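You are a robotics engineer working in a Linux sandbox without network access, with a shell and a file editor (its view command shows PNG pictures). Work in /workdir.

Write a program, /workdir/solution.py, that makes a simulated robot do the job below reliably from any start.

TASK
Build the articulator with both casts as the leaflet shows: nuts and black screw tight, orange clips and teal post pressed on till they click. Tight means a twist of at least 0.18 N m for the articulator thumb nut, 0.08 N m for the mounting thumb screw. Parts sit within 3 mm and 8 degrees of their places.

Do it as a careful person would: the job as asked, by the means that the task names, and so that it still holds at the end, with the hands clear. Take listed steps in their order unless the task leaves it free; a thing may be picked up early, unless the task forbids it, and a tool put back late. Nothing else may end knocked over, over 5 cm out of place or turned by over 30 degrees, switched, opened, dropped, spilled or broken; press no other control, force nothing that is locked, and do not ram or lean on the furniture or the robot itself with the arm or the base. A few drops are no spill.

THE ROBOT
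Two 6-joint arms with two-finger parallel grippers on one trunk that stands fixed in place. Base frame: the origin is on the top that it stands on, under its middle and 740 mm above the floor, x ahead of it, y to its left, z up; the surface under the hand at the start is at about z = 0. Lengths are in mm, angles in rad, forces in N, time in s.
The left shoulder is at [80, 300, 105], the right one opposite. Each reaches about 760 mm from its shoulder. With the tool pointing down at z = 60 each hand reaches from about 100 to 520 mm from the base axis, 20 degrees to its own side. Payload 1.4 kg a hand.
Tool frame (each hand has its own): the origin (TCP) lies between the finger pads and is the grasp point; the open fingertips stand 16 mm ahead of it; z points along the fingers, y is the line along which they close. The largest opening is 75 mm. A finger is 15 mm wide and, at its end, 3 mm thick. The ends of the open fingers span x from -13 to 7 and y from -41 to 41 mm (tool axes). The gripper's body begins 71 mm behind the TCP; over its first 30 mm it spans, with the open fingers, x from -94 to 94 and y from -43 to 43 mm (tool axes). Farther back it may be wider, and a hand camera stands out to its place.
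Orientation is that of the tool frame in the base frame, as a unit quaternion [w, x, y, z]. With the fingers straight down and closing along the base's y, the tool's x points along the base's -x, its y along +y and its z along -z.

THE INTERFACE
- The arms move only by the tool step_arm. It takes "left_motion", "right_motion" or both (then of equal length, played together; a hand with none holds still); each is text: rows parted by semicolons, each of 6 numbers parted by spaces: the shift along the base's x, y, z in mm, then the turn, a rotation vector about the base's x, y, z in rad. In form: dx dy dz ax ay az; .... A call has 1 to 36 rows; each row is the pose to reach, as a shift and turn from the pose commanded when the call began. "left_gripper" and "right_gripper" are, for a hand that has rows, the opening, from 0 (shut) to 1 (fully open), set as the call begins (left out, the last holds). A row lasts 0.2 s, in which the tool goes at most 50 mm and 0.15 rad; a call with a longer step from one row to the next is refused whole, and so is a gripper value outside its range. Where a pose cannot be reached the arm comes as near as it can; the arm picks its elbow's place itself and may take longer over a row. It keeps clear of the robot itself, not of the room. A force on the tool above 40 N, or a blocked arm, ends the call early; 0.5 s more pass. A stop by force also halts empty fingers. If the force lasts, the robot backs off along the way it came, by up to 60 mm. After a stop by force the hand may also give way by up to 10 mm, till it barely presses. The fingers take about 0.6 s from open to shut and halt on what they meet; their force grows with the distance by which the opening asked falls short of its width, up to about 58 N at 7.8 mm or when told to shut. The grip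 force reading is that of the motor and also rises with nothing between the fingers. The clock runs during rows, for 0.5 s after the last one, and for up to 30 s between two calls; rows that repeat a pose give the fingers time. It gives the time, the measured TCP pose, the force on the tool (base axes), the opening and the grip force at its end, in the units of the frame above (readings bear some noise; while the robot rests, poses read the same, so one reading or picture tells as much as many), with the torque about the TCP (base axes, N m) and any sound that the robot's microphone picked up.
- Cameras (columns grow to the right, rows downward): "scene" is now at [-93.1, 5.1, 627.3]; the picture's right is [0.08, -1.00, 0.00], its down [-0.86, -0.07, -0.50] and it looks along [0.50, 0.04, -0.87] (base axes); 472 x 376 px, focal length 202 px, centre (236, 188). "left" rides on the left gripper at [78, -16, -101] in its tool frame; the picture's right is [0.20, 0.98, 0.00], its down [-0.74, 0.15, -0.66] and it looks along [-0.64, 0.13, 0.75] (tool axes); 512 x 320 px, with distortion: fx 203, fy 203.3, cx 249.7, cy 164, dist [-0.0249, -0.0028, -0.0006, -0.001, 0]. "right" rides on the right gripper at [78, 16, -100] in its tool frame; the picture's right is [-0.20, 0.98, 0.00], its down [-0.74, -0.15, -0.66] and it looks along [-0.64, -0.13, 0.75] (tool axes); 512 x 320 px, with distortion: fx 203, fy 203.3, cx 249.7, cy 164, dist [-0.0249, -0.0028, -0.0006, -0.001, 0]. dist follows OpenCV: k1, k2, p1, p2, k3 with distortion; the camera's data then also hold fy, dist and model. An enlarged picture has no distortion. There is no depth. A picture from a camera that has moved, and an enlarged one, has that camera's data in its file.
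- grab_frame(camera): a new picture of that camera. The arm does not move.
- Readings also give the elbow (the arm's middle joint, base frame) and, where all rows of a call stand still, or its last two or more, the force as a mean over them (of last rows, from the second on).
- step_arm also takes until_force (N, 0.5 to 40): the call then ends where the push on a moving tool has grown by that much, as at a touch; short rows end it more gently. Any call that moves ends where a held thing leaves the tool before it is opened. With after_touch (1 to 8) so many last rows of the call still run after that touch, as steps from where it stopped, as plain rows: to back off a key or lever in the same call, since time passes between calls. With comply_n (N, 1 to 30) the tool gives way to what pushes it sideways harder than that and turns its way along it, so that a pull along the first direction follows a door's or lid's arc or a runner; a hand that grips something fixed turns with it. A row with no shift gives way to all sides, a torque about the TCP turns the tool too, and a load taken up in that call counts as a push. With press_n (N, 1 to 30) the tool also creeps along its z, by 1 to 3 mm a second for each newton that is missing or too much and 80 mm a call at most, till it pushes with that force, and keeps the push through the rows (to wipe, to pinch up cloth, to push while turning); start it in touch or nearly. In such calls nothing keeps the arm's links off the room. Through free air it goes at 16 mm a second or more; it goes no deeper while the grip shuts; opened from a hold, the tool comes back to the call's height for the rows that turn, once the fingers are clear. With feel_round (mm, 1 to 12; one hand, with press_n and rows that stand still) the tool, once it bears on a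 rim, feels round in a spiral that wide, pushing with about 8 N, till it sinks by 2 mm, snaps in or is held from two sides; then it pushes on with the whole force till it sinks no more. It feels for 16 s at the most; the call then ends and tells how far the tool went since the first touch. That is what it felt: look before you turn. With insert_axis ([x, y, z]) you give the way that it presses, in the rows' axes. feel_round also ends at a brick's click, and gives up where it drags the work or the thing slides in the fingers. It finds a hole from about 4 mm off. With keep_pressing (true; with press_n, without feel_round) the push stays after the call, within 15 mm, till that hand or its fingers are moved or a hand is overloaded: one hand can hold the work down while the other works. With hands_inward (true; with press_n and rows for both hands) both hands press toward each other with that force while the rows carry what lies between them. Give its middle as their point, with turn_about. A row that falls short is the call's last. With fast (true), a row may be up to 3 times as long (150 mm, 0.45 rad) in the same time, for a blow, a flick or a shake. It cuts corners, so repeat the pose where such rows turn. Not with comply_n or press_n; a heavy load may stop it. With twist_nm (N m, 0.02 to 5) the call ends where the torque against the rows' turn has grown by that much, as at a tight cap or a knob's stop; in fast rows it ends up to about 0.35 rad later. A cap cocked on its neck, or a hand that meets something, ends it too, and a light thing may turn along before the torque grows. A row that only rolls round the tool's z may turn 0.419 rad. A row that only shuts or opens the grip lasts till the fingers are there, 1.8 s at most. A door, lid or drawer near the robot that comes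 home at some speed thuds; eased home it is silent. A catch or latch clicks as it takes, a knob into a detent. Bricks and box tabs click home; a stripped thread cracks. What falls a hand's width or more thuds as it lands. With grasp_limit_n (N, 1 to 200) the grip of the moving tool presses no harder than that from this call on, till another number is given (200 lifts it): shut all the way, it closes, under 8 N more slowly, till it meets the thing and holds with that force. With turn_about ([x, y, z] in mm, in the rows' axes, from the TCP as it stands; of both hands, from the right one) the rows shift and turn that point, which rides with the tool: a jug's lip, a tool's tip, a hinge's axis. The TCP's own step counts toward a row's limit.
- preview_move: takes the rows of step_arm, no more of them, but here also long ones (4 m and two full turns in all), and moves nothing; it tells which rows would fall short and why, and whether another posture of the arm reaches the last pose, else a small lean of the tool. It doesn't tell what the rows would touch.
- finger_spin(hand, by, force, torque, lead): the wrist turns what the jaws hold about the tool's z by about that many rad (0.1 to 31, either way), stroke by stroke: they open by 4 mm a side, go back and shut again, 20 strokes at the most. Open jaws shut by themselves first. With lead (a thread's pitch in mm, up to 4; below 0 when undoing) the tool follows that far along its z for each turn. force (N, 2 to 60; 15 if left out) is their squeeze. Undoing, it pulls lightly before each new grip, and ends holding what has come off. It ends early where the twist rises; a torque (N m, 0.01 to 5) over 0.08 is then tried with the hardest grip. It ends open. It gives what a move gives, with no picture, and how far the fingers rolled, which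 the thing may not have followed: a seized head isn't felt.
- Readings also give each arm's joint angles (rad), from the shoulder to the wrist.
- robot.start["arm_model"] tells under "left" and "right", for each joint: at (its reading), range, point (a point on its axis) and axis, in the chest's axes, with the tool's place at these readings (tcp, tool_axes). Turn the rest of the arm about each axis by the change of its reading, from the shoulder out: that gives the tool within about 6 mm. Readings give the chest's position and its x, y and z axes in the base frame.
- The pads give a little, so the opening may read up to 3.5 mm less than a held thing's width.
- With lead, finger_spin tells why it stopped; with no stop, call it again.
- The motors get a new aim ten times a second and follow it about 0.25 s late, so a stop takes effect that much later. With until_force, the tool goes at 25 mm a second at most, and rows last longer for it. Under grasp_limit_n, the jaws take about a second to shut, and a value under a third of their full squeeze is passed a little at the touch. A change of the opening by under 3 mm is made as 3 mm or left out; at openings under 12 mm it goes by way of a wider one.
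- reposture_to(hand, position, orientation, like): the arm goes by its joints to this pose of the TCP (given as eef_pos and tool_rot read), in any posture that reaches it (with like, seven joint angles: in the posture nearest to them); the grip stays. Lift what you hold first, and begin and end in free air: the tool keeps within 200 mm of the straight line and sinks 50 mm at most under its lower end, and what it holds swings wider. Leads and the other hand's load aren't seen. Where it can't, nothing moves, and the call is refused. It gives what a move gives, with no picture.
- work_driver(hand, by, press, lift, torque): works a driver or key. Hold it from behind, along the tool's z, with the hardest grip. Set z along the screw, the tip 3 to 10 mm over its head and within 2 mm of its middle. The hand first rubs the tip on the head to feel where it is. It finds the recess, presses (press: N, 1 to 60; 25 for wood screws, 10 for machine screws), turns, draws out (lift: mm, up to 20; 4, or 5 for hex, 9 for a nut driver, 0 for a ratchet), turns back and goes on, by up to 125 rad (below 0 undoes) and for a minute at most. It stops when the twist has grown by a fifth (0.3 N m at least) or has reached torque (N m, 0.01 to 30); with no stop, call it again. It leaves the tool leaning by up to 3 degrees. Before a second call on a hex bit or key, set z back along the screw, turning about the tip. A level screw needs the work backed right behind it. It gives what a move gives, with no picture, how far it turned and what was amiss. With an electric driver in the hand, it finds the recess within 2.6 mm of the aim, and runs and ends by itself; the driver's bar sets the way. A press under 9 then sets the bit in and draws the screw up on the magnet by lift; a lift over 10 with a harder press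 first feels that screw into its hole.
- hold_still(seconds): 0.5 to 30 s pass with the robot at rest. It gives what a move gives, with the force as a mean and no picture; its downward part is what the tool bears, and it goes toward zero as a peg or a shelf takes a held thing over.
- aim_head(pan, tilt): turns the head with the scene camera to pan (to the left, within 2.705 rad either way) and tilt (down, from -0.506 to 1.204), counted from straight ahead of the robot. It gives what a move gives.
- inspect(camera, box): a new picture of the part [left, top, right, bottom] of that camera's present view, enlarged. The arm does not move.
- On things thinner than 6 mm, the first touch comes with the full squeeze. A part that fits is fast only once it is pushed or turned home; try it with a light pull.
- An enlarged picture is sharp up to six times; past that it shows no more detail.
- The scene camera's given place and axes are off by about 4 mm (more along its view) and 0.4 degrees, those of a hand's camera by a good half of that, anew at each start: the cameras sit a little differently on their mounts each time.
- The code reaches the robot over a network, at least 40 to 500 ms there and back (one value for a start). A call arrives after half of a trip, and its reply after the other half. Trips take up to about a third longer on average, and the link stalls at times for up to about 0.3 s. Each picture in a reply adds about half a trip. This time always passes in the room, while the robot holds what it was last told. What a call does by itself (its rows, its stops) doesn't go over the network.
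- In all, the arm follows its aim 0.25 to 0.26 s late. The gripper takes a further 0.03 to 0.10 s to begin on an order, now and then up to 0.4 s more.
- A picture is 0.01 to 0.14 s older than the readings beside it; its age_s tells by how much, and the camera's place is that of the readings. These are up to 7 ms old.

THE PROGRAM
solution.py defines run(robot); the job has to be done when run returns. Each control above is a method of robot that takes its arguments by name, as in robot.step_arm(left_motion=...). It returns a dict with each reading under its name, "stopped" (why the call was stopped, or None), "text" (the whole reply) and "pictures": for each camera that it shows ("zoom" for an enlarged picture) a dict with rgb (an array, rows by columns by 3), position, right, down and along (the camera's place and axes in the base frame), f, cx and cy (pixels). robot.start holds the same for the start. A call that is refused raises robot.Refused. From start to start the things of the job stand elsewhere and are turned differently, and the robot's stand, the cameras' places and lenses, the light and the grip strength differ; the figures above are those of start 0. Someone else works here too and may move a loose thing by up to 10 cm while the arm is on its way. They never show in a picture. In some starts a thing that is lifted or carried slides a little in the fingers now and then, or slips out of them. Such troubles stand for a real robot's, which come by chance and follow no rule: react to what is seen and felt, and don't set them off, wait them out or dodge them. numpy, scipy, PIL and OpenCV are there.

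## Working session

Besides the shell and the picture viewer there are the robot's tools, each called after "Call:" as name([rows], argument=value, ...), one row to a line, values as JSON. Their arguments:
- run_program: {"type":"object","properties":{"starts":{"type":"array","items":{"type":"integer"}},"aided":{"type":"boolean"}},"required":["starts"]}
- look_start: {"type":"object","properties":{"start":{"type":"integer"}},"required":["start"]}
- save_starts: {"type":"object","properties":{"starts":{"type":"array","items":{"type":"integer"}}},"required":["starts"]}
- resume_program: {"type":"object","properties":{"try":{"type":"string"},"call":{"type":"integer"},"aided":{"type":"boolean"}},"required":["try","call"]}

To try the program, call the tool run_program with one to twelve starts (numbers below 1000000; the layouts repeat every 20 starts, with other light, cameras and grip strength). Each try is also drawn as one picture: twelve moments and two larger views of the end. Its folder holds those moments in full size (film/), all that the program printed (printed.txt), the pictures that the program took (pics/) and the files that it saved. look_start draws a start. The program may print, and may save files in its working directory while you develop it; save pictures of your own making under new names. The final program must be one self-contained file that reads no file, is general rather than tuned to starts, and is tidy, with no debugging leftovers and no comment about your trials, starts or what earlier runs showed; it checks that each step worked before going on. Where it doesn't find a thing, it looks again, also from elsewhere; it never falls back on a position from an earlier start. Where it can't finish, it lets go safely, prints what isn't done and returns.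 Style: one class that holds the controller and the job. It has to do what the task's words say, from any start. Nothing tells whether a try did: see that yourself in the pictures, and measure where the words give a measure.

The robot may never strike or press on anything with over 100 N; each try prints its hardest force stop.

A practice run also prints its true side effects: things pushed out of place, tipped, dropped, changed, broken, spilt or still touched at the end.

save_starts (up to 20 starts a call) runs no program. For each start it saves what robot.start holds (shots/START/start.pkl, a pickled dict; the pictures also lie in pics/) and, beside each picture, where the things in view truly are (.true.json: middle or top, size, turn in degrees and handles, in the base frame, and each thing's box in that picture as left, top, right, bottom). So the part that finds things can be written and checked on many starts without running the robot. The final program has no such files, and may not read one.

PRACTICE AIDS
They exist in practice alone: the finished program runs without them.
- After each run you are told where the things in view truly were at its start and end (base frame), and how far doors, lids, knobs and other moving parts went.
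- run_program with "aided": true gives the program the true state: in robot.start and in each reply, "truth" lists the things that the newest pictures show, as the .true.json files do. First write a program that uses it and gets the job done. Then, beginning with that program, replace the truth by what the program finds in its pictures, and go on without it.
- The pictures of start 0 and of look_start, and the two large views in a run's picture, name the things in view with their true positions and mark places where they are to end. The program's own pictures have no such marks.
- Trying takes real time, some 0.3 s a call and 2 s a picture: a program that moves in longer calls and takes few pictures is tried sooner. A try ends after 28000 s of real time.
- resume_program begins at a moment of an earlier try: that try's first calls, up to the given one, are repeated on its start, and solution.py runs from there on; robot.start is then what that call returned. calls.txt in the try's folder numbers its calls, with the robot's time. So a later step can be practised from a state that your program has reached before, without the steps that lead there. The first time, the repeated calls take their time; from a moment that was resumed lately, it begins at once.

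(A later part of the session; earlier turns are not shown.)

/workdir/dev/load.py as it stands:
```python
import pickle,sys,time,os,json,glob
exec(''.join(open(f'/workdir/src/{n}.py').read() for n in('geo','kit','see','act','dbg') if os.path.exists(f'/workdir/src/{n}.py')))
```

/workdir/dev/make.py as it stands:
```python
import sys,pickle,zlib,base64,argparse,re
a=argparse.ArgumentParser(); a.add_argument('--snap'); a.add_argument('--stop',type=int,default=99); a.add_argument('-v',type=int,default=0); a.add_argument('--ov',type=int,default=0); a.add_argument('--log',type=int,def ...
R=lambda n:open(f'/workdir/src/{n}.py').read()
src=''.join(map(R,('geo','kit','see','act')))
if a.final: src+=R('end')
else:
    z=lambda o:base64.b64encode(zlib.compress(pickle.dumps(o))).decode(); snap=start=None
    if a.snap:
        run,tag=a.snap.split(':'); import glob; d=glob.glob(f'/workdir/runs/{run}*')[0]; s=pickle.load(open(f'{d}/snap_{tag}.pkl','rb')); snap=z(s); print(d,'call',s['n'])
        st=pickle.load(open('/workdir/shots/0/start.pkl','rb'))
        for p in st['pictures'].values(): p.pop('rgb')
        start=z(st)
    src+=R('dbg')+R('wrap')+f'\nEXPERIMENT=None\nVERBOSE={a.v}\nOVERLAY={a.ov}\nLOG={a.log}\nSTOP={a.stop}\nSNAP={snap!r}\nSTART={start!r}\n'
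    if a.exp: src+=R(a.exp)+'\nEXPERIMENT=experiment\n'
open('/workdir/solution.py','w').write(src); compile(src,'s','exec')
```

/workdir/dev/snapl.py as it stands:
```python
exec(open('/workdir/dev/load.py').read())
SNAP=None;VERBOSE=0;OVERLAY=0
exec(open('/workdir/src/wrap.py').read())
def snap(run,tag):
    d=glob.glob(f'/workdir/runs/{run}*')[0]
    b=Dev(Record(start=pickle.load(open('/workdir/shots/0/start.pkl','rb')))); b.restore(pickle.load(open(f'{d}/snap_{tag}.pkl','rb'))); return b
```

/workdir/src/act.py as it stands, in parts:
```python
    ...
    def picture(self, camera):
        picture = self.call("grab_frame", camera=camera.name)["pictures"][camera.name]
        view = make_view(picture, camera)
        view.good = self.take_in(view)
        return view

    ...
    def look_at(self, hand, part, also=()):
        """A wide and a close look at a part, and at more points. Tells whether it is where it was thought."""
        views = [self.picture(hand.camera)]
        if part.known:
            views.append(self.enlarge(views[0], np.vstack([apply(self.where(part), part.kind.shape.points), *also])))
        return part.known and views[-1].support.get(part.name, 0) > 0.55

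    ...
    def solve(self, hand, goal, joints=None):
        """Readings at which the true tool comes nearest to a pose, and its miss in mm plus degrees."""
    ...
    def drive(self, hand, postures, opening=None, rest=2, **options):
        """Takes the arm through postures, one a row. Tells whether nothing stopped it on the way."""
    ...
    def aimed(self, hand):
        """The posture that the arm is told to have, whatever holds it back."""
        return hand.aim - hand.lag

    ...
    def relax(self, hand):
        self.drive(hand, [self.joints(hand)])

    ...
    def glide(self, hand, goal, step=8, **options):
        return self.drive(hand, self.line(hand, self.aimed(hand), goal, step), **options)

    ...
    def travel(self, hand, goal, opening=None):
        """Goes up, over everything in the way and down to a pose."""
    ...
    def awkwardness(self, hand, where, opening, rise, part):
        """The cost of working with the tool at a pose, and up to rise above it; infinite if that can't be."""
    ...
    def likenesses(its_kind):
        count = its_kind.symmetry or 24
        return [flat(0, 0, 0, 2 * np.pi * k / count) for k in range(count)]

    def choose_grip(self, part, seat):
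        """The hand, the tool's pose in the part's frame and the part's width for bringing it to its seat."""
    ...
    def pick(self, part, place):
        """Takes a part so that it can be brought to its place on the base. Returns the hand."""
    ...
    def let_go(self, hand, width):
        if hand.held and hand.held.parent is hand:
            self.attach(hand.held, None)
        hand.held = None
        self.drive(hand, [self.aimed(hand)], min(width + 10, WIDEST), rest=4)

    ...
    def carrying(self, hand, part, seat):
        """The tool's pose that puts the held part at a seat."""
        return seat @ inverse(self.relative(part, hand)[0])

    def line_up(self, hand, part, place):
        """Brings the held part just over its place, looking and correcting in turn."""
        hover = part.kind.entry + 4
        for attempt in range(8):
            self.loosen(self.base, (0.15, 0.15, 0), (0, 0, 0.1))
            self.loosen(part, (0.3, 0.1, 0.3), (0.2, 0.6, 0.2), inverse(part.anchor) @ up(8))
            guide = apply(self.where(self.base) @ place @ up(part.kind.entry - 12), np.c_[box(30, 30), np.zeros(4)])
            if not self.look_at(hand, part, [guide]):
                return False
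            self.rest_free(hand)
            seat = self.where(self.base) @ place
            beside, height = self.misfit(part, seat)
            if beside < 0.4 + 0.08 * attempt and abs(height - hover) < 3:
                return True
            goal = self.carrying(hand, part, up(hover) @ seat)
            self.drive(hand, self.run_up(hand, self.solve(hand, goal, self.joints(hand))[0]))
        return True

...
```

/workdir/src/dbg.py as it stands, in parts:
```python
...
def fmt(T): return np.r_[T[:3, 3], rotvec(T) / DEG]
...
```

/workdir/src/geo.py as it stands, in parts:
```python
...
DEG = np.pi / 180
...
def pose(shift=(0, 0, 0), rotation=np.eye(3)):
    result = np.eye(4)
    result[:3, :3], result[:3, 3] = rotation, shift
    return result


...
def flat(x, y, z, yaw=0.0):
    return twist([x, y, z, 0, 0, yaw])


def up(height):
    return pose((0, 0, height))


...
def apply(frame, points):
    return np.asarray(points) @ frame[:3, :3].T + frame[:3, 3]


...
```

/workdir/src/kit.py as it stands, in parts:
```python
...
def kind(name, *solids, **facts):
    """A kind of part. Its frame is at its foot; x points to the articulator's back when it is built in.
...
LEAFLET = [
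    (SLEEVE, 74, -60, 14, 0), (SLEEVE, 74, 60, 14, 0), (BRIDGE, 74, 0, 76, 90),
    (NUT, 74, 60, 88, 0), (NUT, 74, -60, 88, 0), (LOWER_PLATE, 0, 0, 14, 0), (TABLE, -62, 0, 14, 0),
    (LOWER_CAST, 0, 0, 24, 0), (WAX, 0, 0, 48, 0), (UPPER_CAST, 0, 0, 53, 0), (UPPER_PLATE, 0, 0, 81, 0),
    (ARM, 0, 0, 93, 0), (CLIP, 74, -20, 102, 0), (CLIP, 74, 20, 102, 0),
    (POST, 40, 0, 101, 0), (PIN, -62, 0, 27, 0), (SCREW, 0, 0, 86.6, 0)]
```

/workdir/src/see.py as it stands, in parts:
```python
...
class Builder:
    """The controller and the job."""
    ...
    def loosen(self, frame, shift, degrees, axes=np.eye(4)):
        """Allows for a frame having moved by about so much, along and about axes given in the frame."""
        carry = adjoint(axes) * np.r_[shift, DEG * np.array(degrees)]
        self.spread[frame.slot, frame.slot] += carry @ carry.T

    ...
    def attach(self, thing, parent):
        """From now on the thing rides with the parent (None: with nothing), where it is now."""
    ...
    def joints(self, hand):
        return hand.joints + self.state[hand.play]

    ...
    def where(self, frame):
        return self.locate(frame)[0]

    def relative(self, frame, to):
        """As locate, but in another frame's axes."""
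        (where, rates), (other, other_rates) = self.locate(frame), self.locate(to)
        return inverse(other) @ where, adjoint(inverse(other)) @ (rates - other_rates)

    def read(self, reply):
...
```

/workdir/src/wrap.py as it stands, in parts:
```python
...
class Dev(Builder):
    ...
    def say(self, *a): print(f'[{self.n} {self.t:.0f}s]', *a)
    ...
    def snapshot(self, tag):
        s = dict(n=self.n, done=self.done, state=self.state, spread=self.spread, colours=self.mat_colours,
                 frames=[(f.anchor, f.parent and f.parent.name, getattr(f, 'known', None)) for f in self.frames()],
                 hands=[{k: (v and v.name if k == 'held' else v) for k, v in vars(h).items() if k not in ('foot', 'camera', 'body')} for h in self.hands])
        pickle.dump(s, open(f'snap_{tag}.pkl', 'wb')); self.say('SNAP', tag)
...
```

Call:
resume_program(try="014_start0", call=272)

```text
start 0: the program ran to its end; ended at 550 s after 18 calls; force stops 0; side effects: ar nut1 is still touched; picture: runs/015_start0/film.png
truly, at the start (base frame, mm): column sleeve middle [286.0, 215.0, 39.0], turned -90.0 degrees; column sleeve middle [286.0, 265.0, 39.0], turned -90.0 degrees; hinge bridge middle [233.0, 315.0, 26.0], turned 0.0 degrees; pin table middle [266.0, -395.0, 14.0], turned -90.0 degrees; lower mounting plate middle [186.0, -220.0, 16.0], turned -90.0 degrees; lower study cast middle [184.0, -310.0, 22.0], turned -90.0 degrees; upper study cast middle [270.0, -315.0, 25.0], turned -90.0 degrees; upper mounting plate middle [274.0, -225.0, 14.0], turned -90.0 degrees; upper arm middle [236.0, 385.0, 23.0], turned -90.0 degrees; incisal pin middle [191.0, 460.0, 56.0], turned -90.0 degrees; articulator thumb nut middle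 [344.0, -240.0, 16.0], turned -90.0 degrees; hinge clip middle [231.0, 210.0, 15.0], turned -90.0 degrees; articulator thumb nut middle [344.0, -305.0, 16.0], turned -90.0 degrees; hinge clip middle [231.0, 262.0, 15.0], turned -90.0 degrees; rest post middle [176.0, 230.0, 22.0], turned -90.0 degrees; articulator leaflet middle [519.0, -239.0, 133.0], turned -93.0 degrees
truly, at the end (base frame, mm): column sleeve middle [310.0, 25.0, 53.0], turned -122.0 degrees; column sleeve middle [310.0, 145.0, 53.0], turned -122.0 degrees; hinge bridge middle [310.0, 85.0, 102.0], turned -90.0 degrees; pin table middle [266.0, -395.0, 14.0], turned -90.0 degrees; lower mounting plate middle [186.0, -220.0, 16.0], turned -90.0 degrees; lower study cast middle [184.0, -310.0, 22.0], turned -90.0 degrees; wax bite middle [182.0, -398.0, 13.0], turned -90.0 degrees; upper study cast middle [270.0, -315.0, 25.0], turned -90.0 degrees; upper mounting plate middle [274.0, -225.0, 14.0], turned -90.0 degrees; upper arm middle [236.0, 385.0, 23.0], turned -90.0 degrees; articulator thumb nut middle [344.0, -240.0, 16.0], turned -90.0 degrees; hinge clip middle [231.0, 210.0, 15.0], turned -90.0 degrees; articulator thumb nut middle [310.0, 145.0, 103.0], turned -13.0 degrees; hinge clip middle [231.0, 262.0, 15.0], turned -90.0 degrees; rest post middle [176.0, 230.0, 22.0], turned -90.0 degrees; articulator base middle [243.0, 85.0, 61.0], turned -90.0 degrees
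[274 532s] 1.5 J6 -0.11 lag [-0.23 -0.51  0.42  0.03  0.03 -1.23] (array([-0.13, -0.23,  0.1 ]), [-1.7, 0.0, 0.5], 39.2) 26.6
[275 533s] 3.0 J6 -1.09 lag [-0.24 -0.63  0.54 -0.07  0.08 -1.76] (array([-0.15, -0.14,  0.19]), [-1.4, 0.3, 0.0], 39.2) 26.6
[276 534s] 4.5 J6 -2.18 lag [-0.25 -0.86  0.78 -0.17  0.09 -2.18] (array([-0.23, -0.21,  0.16]), [-1.3, 1.2, 0.2], 39.3) 26.6
[277 536s] 6.0 J6 -3.78 lag [-0.15 -0.92  0.84 -0.26  0.09 -2.1 ] (array([-0.19, -0.15,  0.19]), [-0.4, 0.4, -0.7], 39.6) 26.6
[278 536s] base [234.73  86.83   0.43]
[279 538s] 7.5 J6 -5.21 lag [-0.39 -0.8   0.8  -0.12  0.03 -2.18] (array([0.02, 0.02, 0.2 ]), [0.6, -0.4, 1.6], 39.4) 26.6
[280 539s] 9.0 J6 -6.59 lag [-0.48 -0.75  0.69  0.02 -0.08 -2.34] (array([-0.01,  0.03,  0.24]), [0.0, 0.3, 0.4], 39.7) 26.6
[281 540s] 10.5 J6 -7.91 lag [-0.35 -0.86  0.87 -0.19  0.04 -2.56] (array([-0.19, -0.15,  0.24]), [-0.6, 0.4, -0.1], 39.7) 26.6
[282 542s] 12.0 J6 -9.51 lag [-0.5  -0.8   0.7   0.06 -0.07 -2.5 ] (array([-0.01, -0.02,  0.28]), [-0.1, -0.5, 1.6], 39.1) 26.6
[283 542s] base [234.73  86.83   0.43]
[284 543s] 13.5 J6 -10.37 lag [-0.44 -0.97  0.92 -0.15  0.05 -3.19] (array([-0.22, -0.14,  0.28]), [0.0, 0.5, -0.4], 39.7) 26.6
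[285 544s] 15.0 J6 -12.38 lag [-0.49 -0.86  0.75 -0.01 -0.06 -2.74] (array([-0.24, -0.15,  0.29]), [-1.6, 0.3, -1.3], 40.0) 26.8
[286 546s] 16.5 J6 -13.87 lag [-0.38 -1.02  0.86 -0.1  -0.05 -2.81] (array([-0.22, -0.16,  0.29]), [-0.6, 0.2, 1.3], 41.0) 26.8
[287 547s] 18.0 J6 -15.41 lag [-0.51 -0.84  0.67  0.04 -0.16 -2.84] (array([-0.13, -0.06,  0.24]), [-0.2, -0.3, 0.2], 41.2) 26.8
[288 547s] base [234.73  86.83   0.43]
[289 549s] 19.5 J6 -17.19 lag [-0.59 -0.83  0.61  0.06 -0.21 -2.64] (array([0.11, 0.08, 0.26]), [0.3, -1.5, 0.4], 40.0) 26.8
[290 550s] 21.0 J6 -18.68 lag [-0.61 -0.94  0.82 -0.08 -0.2  -2.73] (array([-0.21, -0.21,  0.21]), [-0.5, -0.2, -1.5], 40.5) 26.8
real time 71 cpu 1
```

```bash
cd /workdir && cat > src/x_t.py <<'EOF'

def tq(b): return np.array(b.log[-1][2]['left_ft_torque']), b.log[-1][2]['left_wrist_force'], b.log[-1][2]['left_grip_force']
def experiment(b):
    part = b.parts[3]; hand = b.hands[0]
    cen = apply(b.where(b.base), [74, 60, 108]); T = b.where(hand); T[:3, 3] = cen
    b.drive(hand, [b.aimed(hand)], 40, rest=2)
    T = pose(cen) @ flat(0, 0, 0, 70 * DEG) @ pose(-cen) @ T
    b.glide(hand, T)
    b.drive(hand, [b.aimed(hand)], 0, rest=6, grasp_limit_n=200)
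    j0 = hand.joints[5]
    for k in range(1, 16):
        G = pose(cen) @ flat(0, 0, 0, -4 * k * DEG) @ pose(-cen) @ T
        b.drive(hand, [b.solve(hand, G, b.aimed(hand))[0]], rest=1)
        b.say(k * 4, 'J6', round((hand.joints[5] - j0) / DEG, 2), 'lag', (hand.aim - hand.joints) / DEG, tq(b), hand.width)
        if k % 5 == 0:
            b.loosen(b.base, (1, 1, 0), (0, 0, 1)); b.picture(hand.camera); b.say('base', fmt(b.where(b.base))[[0, 1, 5]])
EOF
python3 dev/make.py -v 0 --snap 014:c --exp x_t
```

```text
/workdir/runs/014_start0 call 272
```

Call:
resume_program(try="014_start0", call=272)

```text
start 0: the program ran to its end; ended at 554 s after 21 calls; force stops 0; side effects: ar nut1 is still touched; picture: runs/016_start0/film.png
truly, at the start (base frame, mm): column sleeve middle [286.0, 215.0, 39.0], turned -90.0 degrees; column sleeve middle [286.0, 265.0, 39.0], turned -90.0 degrees; hinge bridge middle [233.0, 315.0, 26.0], turned 0.0 degrees; pin table middle [266.0, -395.0, 14.0], turned -90.0 degrees; lower mounting plate middle [186.0, -220.0, 16.0], turned -90.0 degrees; lower study cast middle [184.0, -310.0, 22.0], turned -90.0 degrees; upper study cast middle [270.0, -315.0, 25.0], turned -90.0 degrees; upper mounting plate middle [274.0, -225.0, 14.0], turned -90.0 degrees; upper arm middle [236.0, 385.0, 23.0], turned -90.0 degrees; incisal pin middle [191.0, 460.0, 56.0], turned -90.0 degrees; articulator thumb nut middle [344.0, -240.0, 16.0], turned -90.0 degrees; hinge clip middle [231.0, 210.0, 15.0], turned -90.0 degrees; articulator thumb nut middle [344.0, -305.0, 16.0], turned -90.0 degrees; hinge clip middle [231.0, 262.0, 15.0], turned -90.0 degrees; rest post middle [176.0, 230.0, 22.0], turned -90.0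 degrees; articulator leaflet middle [519.0, -239.0, 133.0], turned -93.0 degrees
truly, at the end (base frame, mm): column sleeve middle [310.0, 25.0, 53.0], turned -123.0 degrees; column sleeve middle [311.0, 145.0, 53.0], turned -122.0 degrees; hinge bridge middle [310.0, 85.0, 102.0], turned -91.0 degrees; pin table middle [266.0, -395.0, 14.0], turned -90.0 degrees; lower mounting plate middle [186.0, -220.0, 16.0], turned -90.0 degrees; lower study cast middle [184.0, -310.0, 22.0], turned -90.0 degrees; wax bite middle [182.0, -398.0, 13.0], turned -90.0 degrees; upper study cast middle [270.0, -315.0, 25.0], turned -90.0 degrees; upper mounting plate middle [274.0, -225.0, 14.0], turned -90.0 degrees; upper arm middle [236.0, 385.0, 23.0], turned -90.0 degrees; articulator thumb nut middle [344.0, -240.0, 16.0], turned -90.0 degrees; hinge clip middle [231.0, 210.0, 15.0], turned -90.0 degrees; articulator thumb nut middle [311.0, 145.0, 103.0], turned -29.0 degrees; hinge clip middle [231.0, 262.0, 15.0], turned -90.0 degrees; rest post middle [176.0, 230.0, 22.0], turned -90.0 degrees; articulator base middle [243.0, 86.0, 61.0], turned -91.0 degrees
[276 538s] 4 J6 -2.69 lag [-0.15 -0.6   0.71 -0.13  0.38 -0.91] (array([ 0.12, -0.12, -0.01]), [-0.2, -0.5, 1.7], 58.1) 25.9
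[277 539s] 8 J6 -6.42 lag [-0.2  -0.67  0.89 -0.28  0.46 -0.72] (array([ 0.11, -0.1 ,  0.01]), [1.8, -1.0, 0.0], 57.5) 25.0
[278 540s] 12 J6 -9.0 lag [-0.04 -0.61  0.87 -0.15  0.7  -1.69] (array([ 0.11, -0.18,  0.12]), [-0.6, -1.4, 0.7], 57.7) 24.8
[279 541s] 16 J6 -12.03 lag [-0.24 -0.92  1.18 -0.36  0.55 -2.22] (array([-0.02, -0.05,  0.17]), [-0.1, -0.5, 0.9], 58.6) 24.8
[280 542s] 20 J6 -15.64 lag [-0.23 -0.4   0.61  0.17  0.62 -2.2 ] (array([0.03, 0.09, 0.24]), [0.3, -1.3, 2.1], 58.4) 24.8
[281 542s] base [234.35  86.75   0.41]
[282 544s] 24 J6 -18.51 lag [-0.07 -0.72  0.93 -0.15  0.7  -3.  ] (array([ 0.03, -0.25,  0.29]), [-3.5, 0.2, -2.0], 57.5) 24.8
[283 545s] 28 J6 -21.72 lag [-0.1  -0.66  0.93  0.04  0.67 -3.42] (array([-0.04,  0.28,  0.34]), [4.0, -2.7, 2.4], 58.2) 24.8
[284 546s] 32 J6 -25.1 lag [-0.04 -0.57  0.79  0.17  0.8  -3.69] (array([0.02, 0.01, 0.53]), [-0.2, -2.6, 2.3], 58.2) 24.8
[285 547s] 36 J6 -27.9 lag [ 0.06 -0.79  1.07  0.03  0.89 -4.56] (array([-0.12, -0.34,  0.52]), [-2.2, -1.2, 0.6], 58.0) 24.8
[286 548s] 40 J6 -31.23 lag [-0.04 -0.69  0.97  0.23  0.74 -4.94] (array([ 0.03, -0.1 ,  0.58]), [-0.4, -1.8, 1.5], 58.3) 25.0
[287 548s] base [234.36  87.18   0.09]
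[288 550s] 44 J6 -34.61 lag [ 0.09 -0.54  0.76  0.5   0.94 -5.29] (array([ 0.01, -0.02,  0.7 ]), [-0.3, -2.1, 2.9], 58.0) 25.0
[289 551s] 48 J6 -38.1 lag [ 0.21 -0.82  1.15  0.08  1.09 -5.56] (array([-0.18, -0.29,  0.76]), [-1.0, -0.3, 1.4], 58.1) 25.2
[290 552s] 52 J6 -42.4 lag [ 0.02 -1.    1.38 -0.05  1.29 -5.05] (array([-0.25, -0.26,  0.64]), [-1.3, -0.7, -0.1], 57.3) 25.7
[291 553s] 56 J6 -47.04 lag [-0.1  -0.91  1.21  0.06  1.39 -4.24] (array([-0.26, -0.27,  0.56]), [-1.7, -0.6, 1.2], 58.0) 25.9
[292 554s] 60 J6 -51.74 lag [-0.19 -0.59  0.94  0.07  1.54 -3.41] (array([0.06, 0.  , 0.54]), [-2.5, -2.2, -0.3], 57.6) 26.3
[293 554s] base [234.72  87.73  -0.35]
real time 97 cpu 1
```

```bash
cd /workdir && cat > src/x_p.py <<'EOF'

def bring(b, part, place):
    hand = b.pick(part, place)
    width, seat = hand.width, b.where(b.base) @ place
    place = place @ min(b.likenesses(part.kind), key=lambda like: b.awkwardness(
        hand, b.carrying(hand, part, seat @ like), width + 10, part.kind.entry + 8, part))
    b.travel(hand, b.carrying(hand, part, up(part.kind.entry + 6) @ b.where(b.base) @ place))
    b.line_up(hand, part, place)
    return hand, place, width
def probe(b, hand, part, place, heights):
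    goal = b.carrying(hand, part, b.where(b.base) @ place)
    for h in heights:
        Builder.glide(b, hand, up(h) @ goal, 1.5, rest=1)
        b.say('   h', h, 'part in base', fmt(b.relative(part, b.base)[0]), hand.force)
        if (b.where(hand) - goal)[2, 3] > h + 6: break
def experiment(b):
    for k in STEPS:
        b.done = k; part = b.parts[k]; _, x, y, z, d = LEAFLET[k]; place = flat(x, y, z, d * DEG)
        if k > 7: part.kind.entry += 3
        hand, place, width = bring(b, part, place)
        b.snapshot(f'{k}a')
        probe(b, hand, part, place, np.arange(part.kind.entry, -16, -3))
        b.look_at(hand, part); b.say('part in base', fmt(b.relative(part, b.base)[0]))
        b.relax(hand); b.let_go(hand, width)
        b.attach(part, b.base); b.loosen(part, (0.5, 0.5, 1), (1, 1, 1))
        b.look_at(hand, part); b.say('RELEASED', part.name, fmt(b.relative(part, b.base)[0]))
        b.done = k + 1; b.snapshot(k + 1)
STEPS = range(5, 11)
EOF
sed -i 's/if beside < 0.4 + 0.08 \* attempt/if beside < 0.7 + 0.1 * attempt/' src/act.py
python3 dev/make.py -v 0 --snap 009:3 --exp x_p --ov 1
```

```text
/workdir/runs/009_start0 call 145
```

Call:
resume_program(try="009_start0", call=145)

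```text
start 0: the program ran to its end; ended at 382 s after 78 calls; force stops 0; side effects: none; picture: runs/017_start0/film.png
truly, at the start (base frame, mm): column sleeve middle [286.0, 215.0, 39.0], turned -90.0 degrees; column sleeve middle [286.0, 265.0, 39.0], turned -90.0 degrees; hinge bridge middle [233.0, 315.0, 26.0], turned 0.0 degrees; pin table middle [266.0, -395.0, 14.0], turned -90.0 degrees; lower mounting plate middle [186.0, -220.0, 16.0], turned -90.0 degrees; lower study cast middle [184.0, -310.0, 22.0], turned -90.0 degrees; upper study cast middle [270.0, -315.0, 25.0], turned -90.0 degrees; upper mounting plate middle [274.0, -225.0, 14.0], turned -90.0 degrees; upper arm middle [236.0, 385.0, 23.0], turned -90.0 degrees; incisal pin middle [191.0, 460.0, 56.0], turned -90.0 degrees; articulator thumb nut middle [344.0, -240.0, 16.0], turned -90.0 degrees; hinge clip middle [231.0, 210.0, 15.0], turned -90.0 degrees; articulator thumb nut middle [344.0, -305.0, 16.0], turned -90.0 degrees; hinge clip middle [231.0, 262.0, 15.0], turned -90.0 degrees; rest post middle [176.0, 230.0, 22.0], turned -90.0 degrees; articulator leaflet middle [519.0, -239.0, 133.0], turned -93.0 degrees
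truly, at the end (base frame, mm): hinge bridge middle [309.0, 85.0, 102.0], turned -90.0 degrees; pin table middle [174.0, 85.0, 28.0], turned 16.0 degrees; lower mounting plate middle [236.0, 85.0, 30.0], turned -89.0 degrees; lower study cast middle [184.0, -310.0, 22.0], turned -90.0 degrees; wax bite middle [182.0, -398.0, 13.0], turned -90.0 degrees; upper study cast middle [270.0, -315.0, 25.0], turned -90.0 degrees; upper mounting plate middle [274.0, -225.0, 14.0], turned -90.0 degrees; upper arm middle [235.0, 385.0, 23.0], turned -90.0 degrees; incisal pin middle [191.0, 460.0, 56.0], turned -90.0 degrees; articulator thumb nut middle [344.0, -240.0, 16.0], turned -90.0 degrees; articulator thumb nut middle [344.0, -305.0, 16.0], turned -90.0 degrees; mounting thumb screw middle [236.0, 460.0, 32.0], turned -90.0 degrees; articulator leaflet middle [519.0, -239.0, 133.0], turned -93.0 degrees; articulator board middle [266.0, 30.0, 15.0], turned -90.0 degrees; articulator base middle [243.0, 85.0, 61.0], turned -90.0 degrees
0.44 -0.   14.04  0.24  0.16 -0.21]
[185 305s] RELEASED lower plate (6) [ 0.07  0.13 13.98 -0.   -0.06  1.03]
[185 305s] SNAP 6
[185 305s] grip pin table (7) right yaw -30 tilt 15 5.9s
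[196 330s] grasp True 31.0 tool in part [-4.37  2.44 18.16] part in tool [-0.39  0.09 18.83] at [ 267.8 -393.9    8.2   -0.4   -0.5    0.1]
[200 341s]   misfit 2.04 [ 1.34 -1.43 11.71] [-0.24 -0.36  0.03]
[203 344s]   misfit 1.55 [ 0.94  1.03 12.28] [-0.33 -0.83 -0.19]
[206 348s]   misfit 1.71 [ 0.02 -1.67  9.86] [0.16 0.12 0.01]
[209 351s]   misfit 0.88 [-0.39 -0.72 10.41] [ 0.25  0.22 -0.03]
[209 351s] SNAP 6a
[210 353s]    h 7 part in base [-62.72   1.21  22.84  -0.32   0.02 104.68] [ 0.  -0.3  0.5]
[211 355s]    h 4 part in base [-62.68   1.22  20.13  -0.32   0.02 104.68] [0.9 0.2 0. ]
[212 356s]    h 1 part in base [-62.45   0.6   18.64  -0.46   0.03 104.65] [-0.1  0.2  1.1]
[213 358s]    h -2 part in base [-62.32   0.22  15.71  -0.49  -0.06 104.64] [-0.2 -0.2  1.6]
[214 359s]    h -5 part in base [-62.35   0.11  15.23  -0.44  -0.18 104.64] [0.5 0.6 3. ]
[216 359s] part in base [-62.38  -0.06  15.35  -0.61  -0.02 104.44]
[220 364s] RELEASED pin table (7) [-62.53  -0.24  15.11  -0.07  -1.37 104.19]
[220 364s] SNAP 7
[220 364s] grip lower cast (8) left yaw -59 tilt 42 1.8s
[223 382s] step_arm {'stopped': 'stopped in row 27 (left hand): the arm was blocked (arm near the other arm); the commanded pose is now the measured one', 'left hand out of reach, approached as far as the arm can': 'row 27 (row 27: the arm would meet the other arm; short by 19.0 mm and 0.035 rad)', 'stops so far': 1, 'stopped in row 27 (left hand)': 'the arm was blocked (arm near the other arm); the commanded pose is now the measured one'}
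Traceback (most recent call last):
  File "solution.py", line 1327, in run
    try: (EXPERIMENT or Dev.work)(b)
         ~~~~~~~~~~~~~~~~~~~~~~~~^^^
  File "solution.py", line 1359, in experiment
    hand, place, width = bring(b, part, place)
                         ~~~~~^^^^^^^^^^^^^^^^
  File "solution.py", line 1342, in bring
    hand = b.pick(part, place)
  File "solution.py", line 1133, in pick
    self.travel(hand, up(above) @ self.where(part) @ grip, min(width + 18, WIDEST))
    ~~~~~~~~~~~^^^^^^^^^^^^^^^^^^^^^^^^^^^^^^^^^^^^^^^^^^^^^^^^^^^^^^^^^^^^^^^^^^^^
  File "solution.py", line 1060, in travel
    raise RuntimeError(f"the {hand.name} arm was stopped on its way")
RuntimeError: the left arm was stopped on its way

[223 382s] SNAP fail
real time 252 cpu 20
```

```bash
cd /workdir && cut -c1-200 runs/017_start0/printed.txt
```

```text
[145 0s] grip lower plate (6) right yaw 1 tilt 20 4.6s
[157 270s] grasp True 55.1 tool in part [-7.63  0.01 16.71] part in tool [-1.44 -0.07 18.32] at [ 186.8 -219.     7.9   -0.     0.4   -0.5]
[161 278s]   misfit 2.14 [1.87 0.84 9.94] [-0.12  0.09 -0.19]
[164 281s]   misfit 0.94 [-0.48 -0.69  9.33] [-0.37  0.31  0.06]
[167 284s]   misfit 1.53 [-0.74 -1.27  9.58] [-0.18 -0.16 -0.05]
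[170 288s]   misfit 2.43 [ 0.01  2.35 13.85] [ 0.2  -0.16  0.11]
[173 291s]   misfit 0.95 [-0.37  0.8   9.57] [0.09 0.11 0.16]
[173 291s] SNAP 5a
[174 293s]    h 7 part in base [ 0.19 -0.56 21.6   0.02  0.18 -0.25] [ 0.   0.  -0.4]
[175 295s]    h 4 part in base [ 0.07 -0.99 18.87  0.02  0.18 -0.25] [-0.3  0.5  0.1]
[176 296s]    h 1 part in base [ 0.6  -0.02 17.43  0.2   0.07 -0.36] [0.3 0.6 0.2]
[177 298s]    h -2 part in base [ 0.87 -0.48 14.28  0.22 -0.06 -0.38] [-0.6  0.9  0. ]
[178 299s]    h -5 part in base [ 0.94 -0.28 14.05  0.27 -0.08 -0.38] [ 0.8 -0.4  2.6]
[179 301s]    h -8 part in base [ 0.91 -0.46 13.56  0.23 -0.08 -0.27] [0.3 1.6 4.8]
[181 301s] part in base [ 0.44 -0.   14.04  0.24  0.16 -0.21]
[185 305s] RELEASED lower plate (6) [ 0.07  0.13 13.98 -0.   -0.06  1.03]
[185 305s] SNAP 6
[185 305s] grip pin table (7) right yaw -30 tilt 15 5.9s
[196 330s] grasp True 31.0 tool in part [-4.37  2.44 18.16] part in tool [-0.39  0.09 18.83] at [ 267.8 -393.9    8.2   -0.4   -0.5    0.1]
[200 341s]   misfit 2.04 [ 1.34 -1.43 11.71] [-0.24 -0.36  0.03]
[203 344s]   misfit 1.55 [ 0.94  1.03 12.28] [-0.33 -0.83 -0.19]
[206 348s]   misfit 1.71 [ 0.02 -1.67  9.86] [0.16 0.12 0.01]
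[209 351s]   misfit 0.88 [-0.39 -0.72 10.41] [ 0.25  0.22 -0.03]
[209 351s] SNAP 6a
[210 353s]    h 7 part in base [-62.72   1.21  22.84  -0.32   0.02 104.68] [ 0.  -0.3  0.5]
[211 355s]    h 4 part in base [-62.68   1.22  20.13  -0.32   0.02 104.68] [0.9 0.2 0. ]
[212 356s]    h 1 part in base [-62.45   0.6   18.64  -0.46   0.03 104.65] [-0.1  0.2  1.1]
[213 358s]    h -2 part in base [-62.32   0.22  15.71  -0.49  -0.06 104.64] [-0.2 -0.2  1.6]
[214 359s]    h -5 part in base [-62.35   0.11  15.23  -0.44  -0.18 104.64] [0.5 0.6 3. ]
[216 359s] part in base [-62.38  -0.06  15.35  -0.61  -0.02 104.44]
[220 364s] RELEASED pin table (7) [-62.53  -0.24  15.11  -0.07  -1.37 104.19]
[220 364s] SNAP 7
[220 364s] grip lower cast (8) left yaw -59 tilt 42 1.8s
[223 382s] step_arm {'stopped': 'stopped in row 27 (left hand): the arm was blocked (arm near the other arm); the commanded pose is now the measured one', 'left hand out of reach, approached as far as
Traceback (most recent call last):
  File "solution.py", line 1327, in run
    try: (EXPERIMENT or Dev.work)(b)
         ~~~~~~~~~~~~~~~~~~~~~~~~^^^
  File "solution.py", line 1359, in experiment
    hand, place, width = bring(b, part, place)
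                         ~~~~~^^^^^^^^^^^^^^^^
  File "solution.py", line 1342, in bring
    hand = b.pick(part, place)
  File "solution.py", line 1133, in pick
    self.travel(hand, up(above) @ self.where(part) @ grip, min(width + 18, WIDEST))
    ~~~~~~~~~~~^^^^^^^^^^^^^^^^^^^^^^^^^^^^^^^^^^^^^^^^^^^^^^^^^^^^^^^^^^^^^^^^^^^^
  File "solution.py", line 1060, in travel
    raise RuntimeError(f"the {hand.name} arm was stopped on its way")
RuntimeError: the left arm was stopped on its way

[223 382s] SNAP fail
real time 252 cpu 20
```

```bash
cd /workdir && cat dev/stiff.py && python3 dev/stiff.py | tail -40; cat dev/exp4.py
```

```text
from kin import *
import pickle,json,glob
np.set_printoptions(precision=2,suppress=True,linewidth=200)
L=pickle.load(open('../runs/007_start1/log.pkl','rb')); st=pickle.load(open('../shots/1/start.pkl','rb')); A=Arm(st,'left')
C=pose(quat2R(st['left_tool_rot']),st['left_eef_pos']); X=[];Y=[];F=[];D=[]
for n,kw,r,last in L:
    v=np.array(kw['left_motion'].split(';')[-1].split(),float); C=pose(rv(v[3:])@C[:3,:3],C[:3,3]+v[:3])
    R=pose(quat2R(r['left_tool_rot']),r['left_eef_pos']); q=A.ik(R,np.array(r['left_joint angles'])[J])[0]; qc=A.ik(C,q)[0]; _,Jm,_,_=A.fk(q,True)
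    tau=Jm[:3].T@np.array(r['left_wrist_force'])/1000+Jm[3:].T@np.array(r['left_ft_torque'])
    X.append(qc-q);Y.append(tau);F.append(r['left_wrist_force']); D.append(np.r_[R[:3,3]-C[:3,3],np.degrees(logR(R[:3,:3]@C[:3,:3].T))])
X=np.array(X);Y=np.array(Y)
for i in list(range(3,34,2))+list(range(36,48,2)): print(i,X[i]*1000,Y[i],F[i],D[i])
for j in range(6): print(j,np.polyfit(X[4:,j],Y[4:,j],1),np.corrcoef(X[4:,j],Y[4:,j])[0,1].round(2))
def run(robot):
    b=Bot(robot); h='left'
    b.goto(h,pose(toolR(-30,10),[300,220,160]),1,hold=2)
    b.goto(h,pose(toolR(-45,15),[240,90,150]),1,hold=2)
    b.goto(h,pose(toolR(-45,15),[200,-60,120]),1,hold=2)
    for tilt in (0,25):
        b.goto(h,pose(toolR(-60,tilt),[200,-70,60]),2,hold=2,grip=0)
        b.rel(h,[0,0,-20],hold=3)
        for i in range(12):
            r=b.rel(h,[0,0,-4],hold=4,speed=2)
            print(tilt,np.array(r[h+'_eef_pos']),np.array(r[h+'_joint angles'])[J],r[h+'_wrist_force'],r[h+'_ft_torque'],r['stopped'])
            if r[h+'_wrist_force'][2]>12: break
        for ax in range(6):
            for s in(1,-2,1):
                v=np.eye(6)[ax]*s*(4 if ax<3 else .04)
                r=b.rel(h,v[:3],v[3:],hold=6)
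                print(ax,s,np.array(r[h+'_eef_pos']),np.array(r[h+'_joint angles'])[J],r[h+'_wrist_force'],r[h+'_ft_torque'],r['stopped'])
        b.rel(h,[0,0,70],hold=2)
    b.save()Traceback (most recent call last):
  File "/workdir/dev/stiff.py", line 4, in <module>
    L=pickle.load(open('../runs/007_start1/log.pkl','rb')); st=pickle.load(open('../shots/1/start.pkl','rb')); A=Arm(st,'left')
                  ~~~~^^^^^^^^^^^^^^^^^^^^^^^^^^^^^^^^^^^
FileNotFoundError: [Errno 2] No such file or directory: '../runs/007_start1/log.pkl'
```

```bash
cd /workdir && cat > dev/t7.py <<'EOF'
exec(open('/workdir/dev/snapl.py').read())
import cProfile,pstats
b=snap('017','7')
print(b.hands[1].foot.anchor[:3,3])
pr=cProfile.Profile(); pr.enable()
b.choose_grip(b.parts[3], b.where(b.base)@flat(74,60,88))
pr.disable(); pstats.Stats(pr).sort_stats('cumtime').print_stats(16)
EOF
python3 dev/t7.py | cut -c1-140
```

```text
[  60.  -300.2   63.9]
[220 0s] grip thumb nut (4) right yaw 0 tilt 25 8.2s
         6236576 function calls (6232379 primitive calls) in 8.189 seconds

   Ordered by: cumulative time
   List reduced from 156 to 16 due to restriction <16>

   ncalls  tottime  percall  cumtime  percall filename:lineno(function)
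        1    0.000    0.000    8.189    8.189 <string>:32(choose_grip)
        1    0.008    0.008    8.189    8.189 <string>:1098(choose_grip)
      600    0.007    0.000    8.164    0.014 <string>:1070(awkwardness)
      728    0.461    0.001    7.189    0.010 <string>:950(solve)
    16867    0.522    0.000    5.530    0.000 <string>:547(posture)
    33856    1.365    0.000    4.005    0.000 <string>:536(kinematics)
3677/2167    0.003    0.000    2.673    0.001 {built-in method builtins.min}
      200    0.002    0.000    2.474    0.012 <string>:1114(<genexpr>)
   224187    0.126    0.000    1.464    0.000 <string>:17(turn)
   241054    1.426    0.000    1.426    0.000 {Rodrigues}
   243604    0.270    0.000    0.733    0.000 <string>:25(pose)
      122    0.007    0.000    0.660    0.005 <string>:186(gripper_shape)
      976    0.077    0.000    0.638    0.001 <string>:119(loft)
   241188    0.601    0.000    0.637    0.000 <string>:47(apply)
    52065    0.542    0.000    0.542    0.000 <string>:55(cross)
```

```bash
cd /workdir/dev && python3 stiff.py | tail -32
```

```text
3 [ -3.38  11.52 -14.51  10.85  -5.25  -4.74] [ 0.1   0.03 -0.01 -0.03 -0.03  0.01] [-0.2, -0.2, -0.1] [-0.8   0.2   0.8  -0.31 -0.45  0.08]
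5 [-3.81  6.57  0.43 -0.01 -9.56 -6.96] [ 0.   -0.25 -0.18  0.   -0.04 -0.01] [0.1, -0.2, 0.7] [ 0.   -0.6   2.5  -0.17 -0.66  0.18]
7 [-4.11  7.59  5.9  -6.5  -9.56 -7.26] [-0.04 -0.31 -0.35 -0.15  0.05 -0.01] [0.4, -0.7, 0.7] [-0.1  -0.7   4.3  -0.17 -0.66  0.18]
9 [-3.69  9.75  0.29 -3.04 -9.56 -6.84] [-0.01 -0.84 -0.64 -0.09  0.    0.  ] [0.3, -0.7, 2.1] [-0.1  -0.2   3.8  -0.17 -0.66  0.18]
11 [ -3.65  18.46  17.04 -25.69  -9.24  -6.79] [ 0.1  -2.13 -1.62 -0.2  -0.07  0.02] [0.5, -2.0, 5.4] [-0.1  -0.3  11.5  -0.33 -0.7   0.18]
13 [ -2.75  31.03  27.74 -43.67  -5.77  -6.89] [-0.03 -2.67 -1.89 -0.09 -0.04  0.03] [0.7, -1.8, 6.9] [-0.3  -0.4  19.2  -0.68 -0.63  0.24]
15 [ -3.7   44.08  37.27 -61.87  -6.68  -5.11] [ 0.03 -4.82 -3.22  0.02 -0.1   0.03] [0.8, -2.4, 12.6] [-0.5  -0.3  26.8  -0.89 -0.77  0.08]
17 [  3.13  51.07  27.   -48.04   0.17   4.39] [-0.45 -4.07 -2.42  0.32  0.05 -0.03] [1.3, -0.3, 10.9] [ 1.7  -0.5  26.7  -1.61 -0.62 -0.07]
19 [ -3.35  50.43  30.6  -42.52   1.35  -6.59] [ 0.07 -4.21 -2.57  0.25 -0.11 -0.  ] [0.2, -0.9, 11.2] [-0.4  -3.9  26.9  -2.07 -0.75  0.19]
21 [ -2.07  44.1   37.15 -61.19   0.52  -3.52] [ 0.27 -4.3  -2.66  0.24 -0.19  0.02] [-0.1, -1.5, 11.4] [-0.9  -0.6  26.8  -1.08 -0.4   0.08]
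23 [ -2.58  50.13  42.57 -71.4    2.11  -1.31] [-0.13 -4.77 -2.8   0.42 -0.04  0.01] [0.6, -0.7, 12.8] [-1.3  -0.6  30.6  -1.18 -0.34 -0.07]
25 [  1.13  53.15  22.04 -44.79  13.43   1.86] [ 0.34 -3.75 -1.66  0.83 -0.21  0.  ] [-1.3, 1.2, 10.2] [-1.4  -1.1  26.7  -1.9   0.08 -0.02]
27 [ -1.68  58.44  14.68 -40.59   3.47  -0.47] [ 0.06 -3.44 -1.35  0.98 -0.08 -0.03] [-0.9, 2.1, 9.8] [-1.2  -0.4  26.7  -1.8  -0.51 -0.07]
29 [  2.44  41.99  41.15 -66.6   16.07   2.97] [ 0.24 -3.79 -2.09  0.47 -0.17 -0.01] [-0.5, -0.2, 10.3] [-1.5  -0.5  27.   -1.21  0.52 -0.04]
31 [ -2.52  48.76  29.32 -53.78  -0.85   6.5 ] [ 0.09 -3.71 -1.94  0.58 -0.06 -0.06] [-0.2, 0.3, 10.2] [-0.5  -0.3  26.6  -1.27 -0.57 -0.52]
33 [ -0.54  50.23  27.91 -53.21   6.93   9.61] [-0.02 -4.17 -2.55  0.26 -0.07 -0.02] [0.5, -1.0, 11.1] [-0.9  -0.3  26.9  -1.48 -0.17 -0.58]
36 [ 1.03 -8.59  4.55 -4.32 -0.13  0.39] [-0.   -0.19 -0.42 -0.26  0.   -0.01] [0.4, -0.9, 0.4] [ 0.4   0.2  -2.1   0.46  0.15  0.04]
38 [ -0.68   3.58   8.66 -10.54  -1.07   0.33] [-0.06 -0.16 -0.21 -0.09  0.04 -0.03] [0.3, -0.2, 0.4] [ 0.1  -0.5   3.3  -0.07 -0.09 -0.03]
40 [-0.62  6.21  4.81 -9.15 -1.46 -1.3 ] [-0.04  0.08  0.26  0.19  0.02 -0.03] [-0.1, 0.7, 0.0] [-0.1   0.1   3.2  -0.09 -0.08  0.07]
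42 [  0.78   3.65  13.42 -16.63   0.37  -0.37] [-0.26 -0.56 -0.24  0.09  0.13 -0.05] [0.4, 0.9, 1.7] [ 0.5  -0.7   4.3  -0.03  0.02  0.05]
44 [  1.14  21.11  20.79 -34.26  -0.56  -1.29] [ 0.03 -2.37 -1.62 -0.14  0.03 -0.  ] [-0.4, 0.8, 6.7] [ 0.7  -0.5  11.9  -0.42 -0.15  0.15]
46 [ -0.42  38.24  29.18 -52.44  -1.74  -1.25] [-0.13 -3.85 -2.26  0.02  0.11 -0.01] [-0.8, 2.8, 11.0] [ 0.4  -0.9  19.6  -0.79 -0.35  0.08]
0 [-27.51  -0.04] -0.3
1 [-77.92  -0.14] -0.94
2 [-66.89  -0.17] -0.91
3 [-7.28 -0.03] -0.56
4 [-3.43 -0.01] -0.19
5 [-4.43 -0.02] -0.54
```

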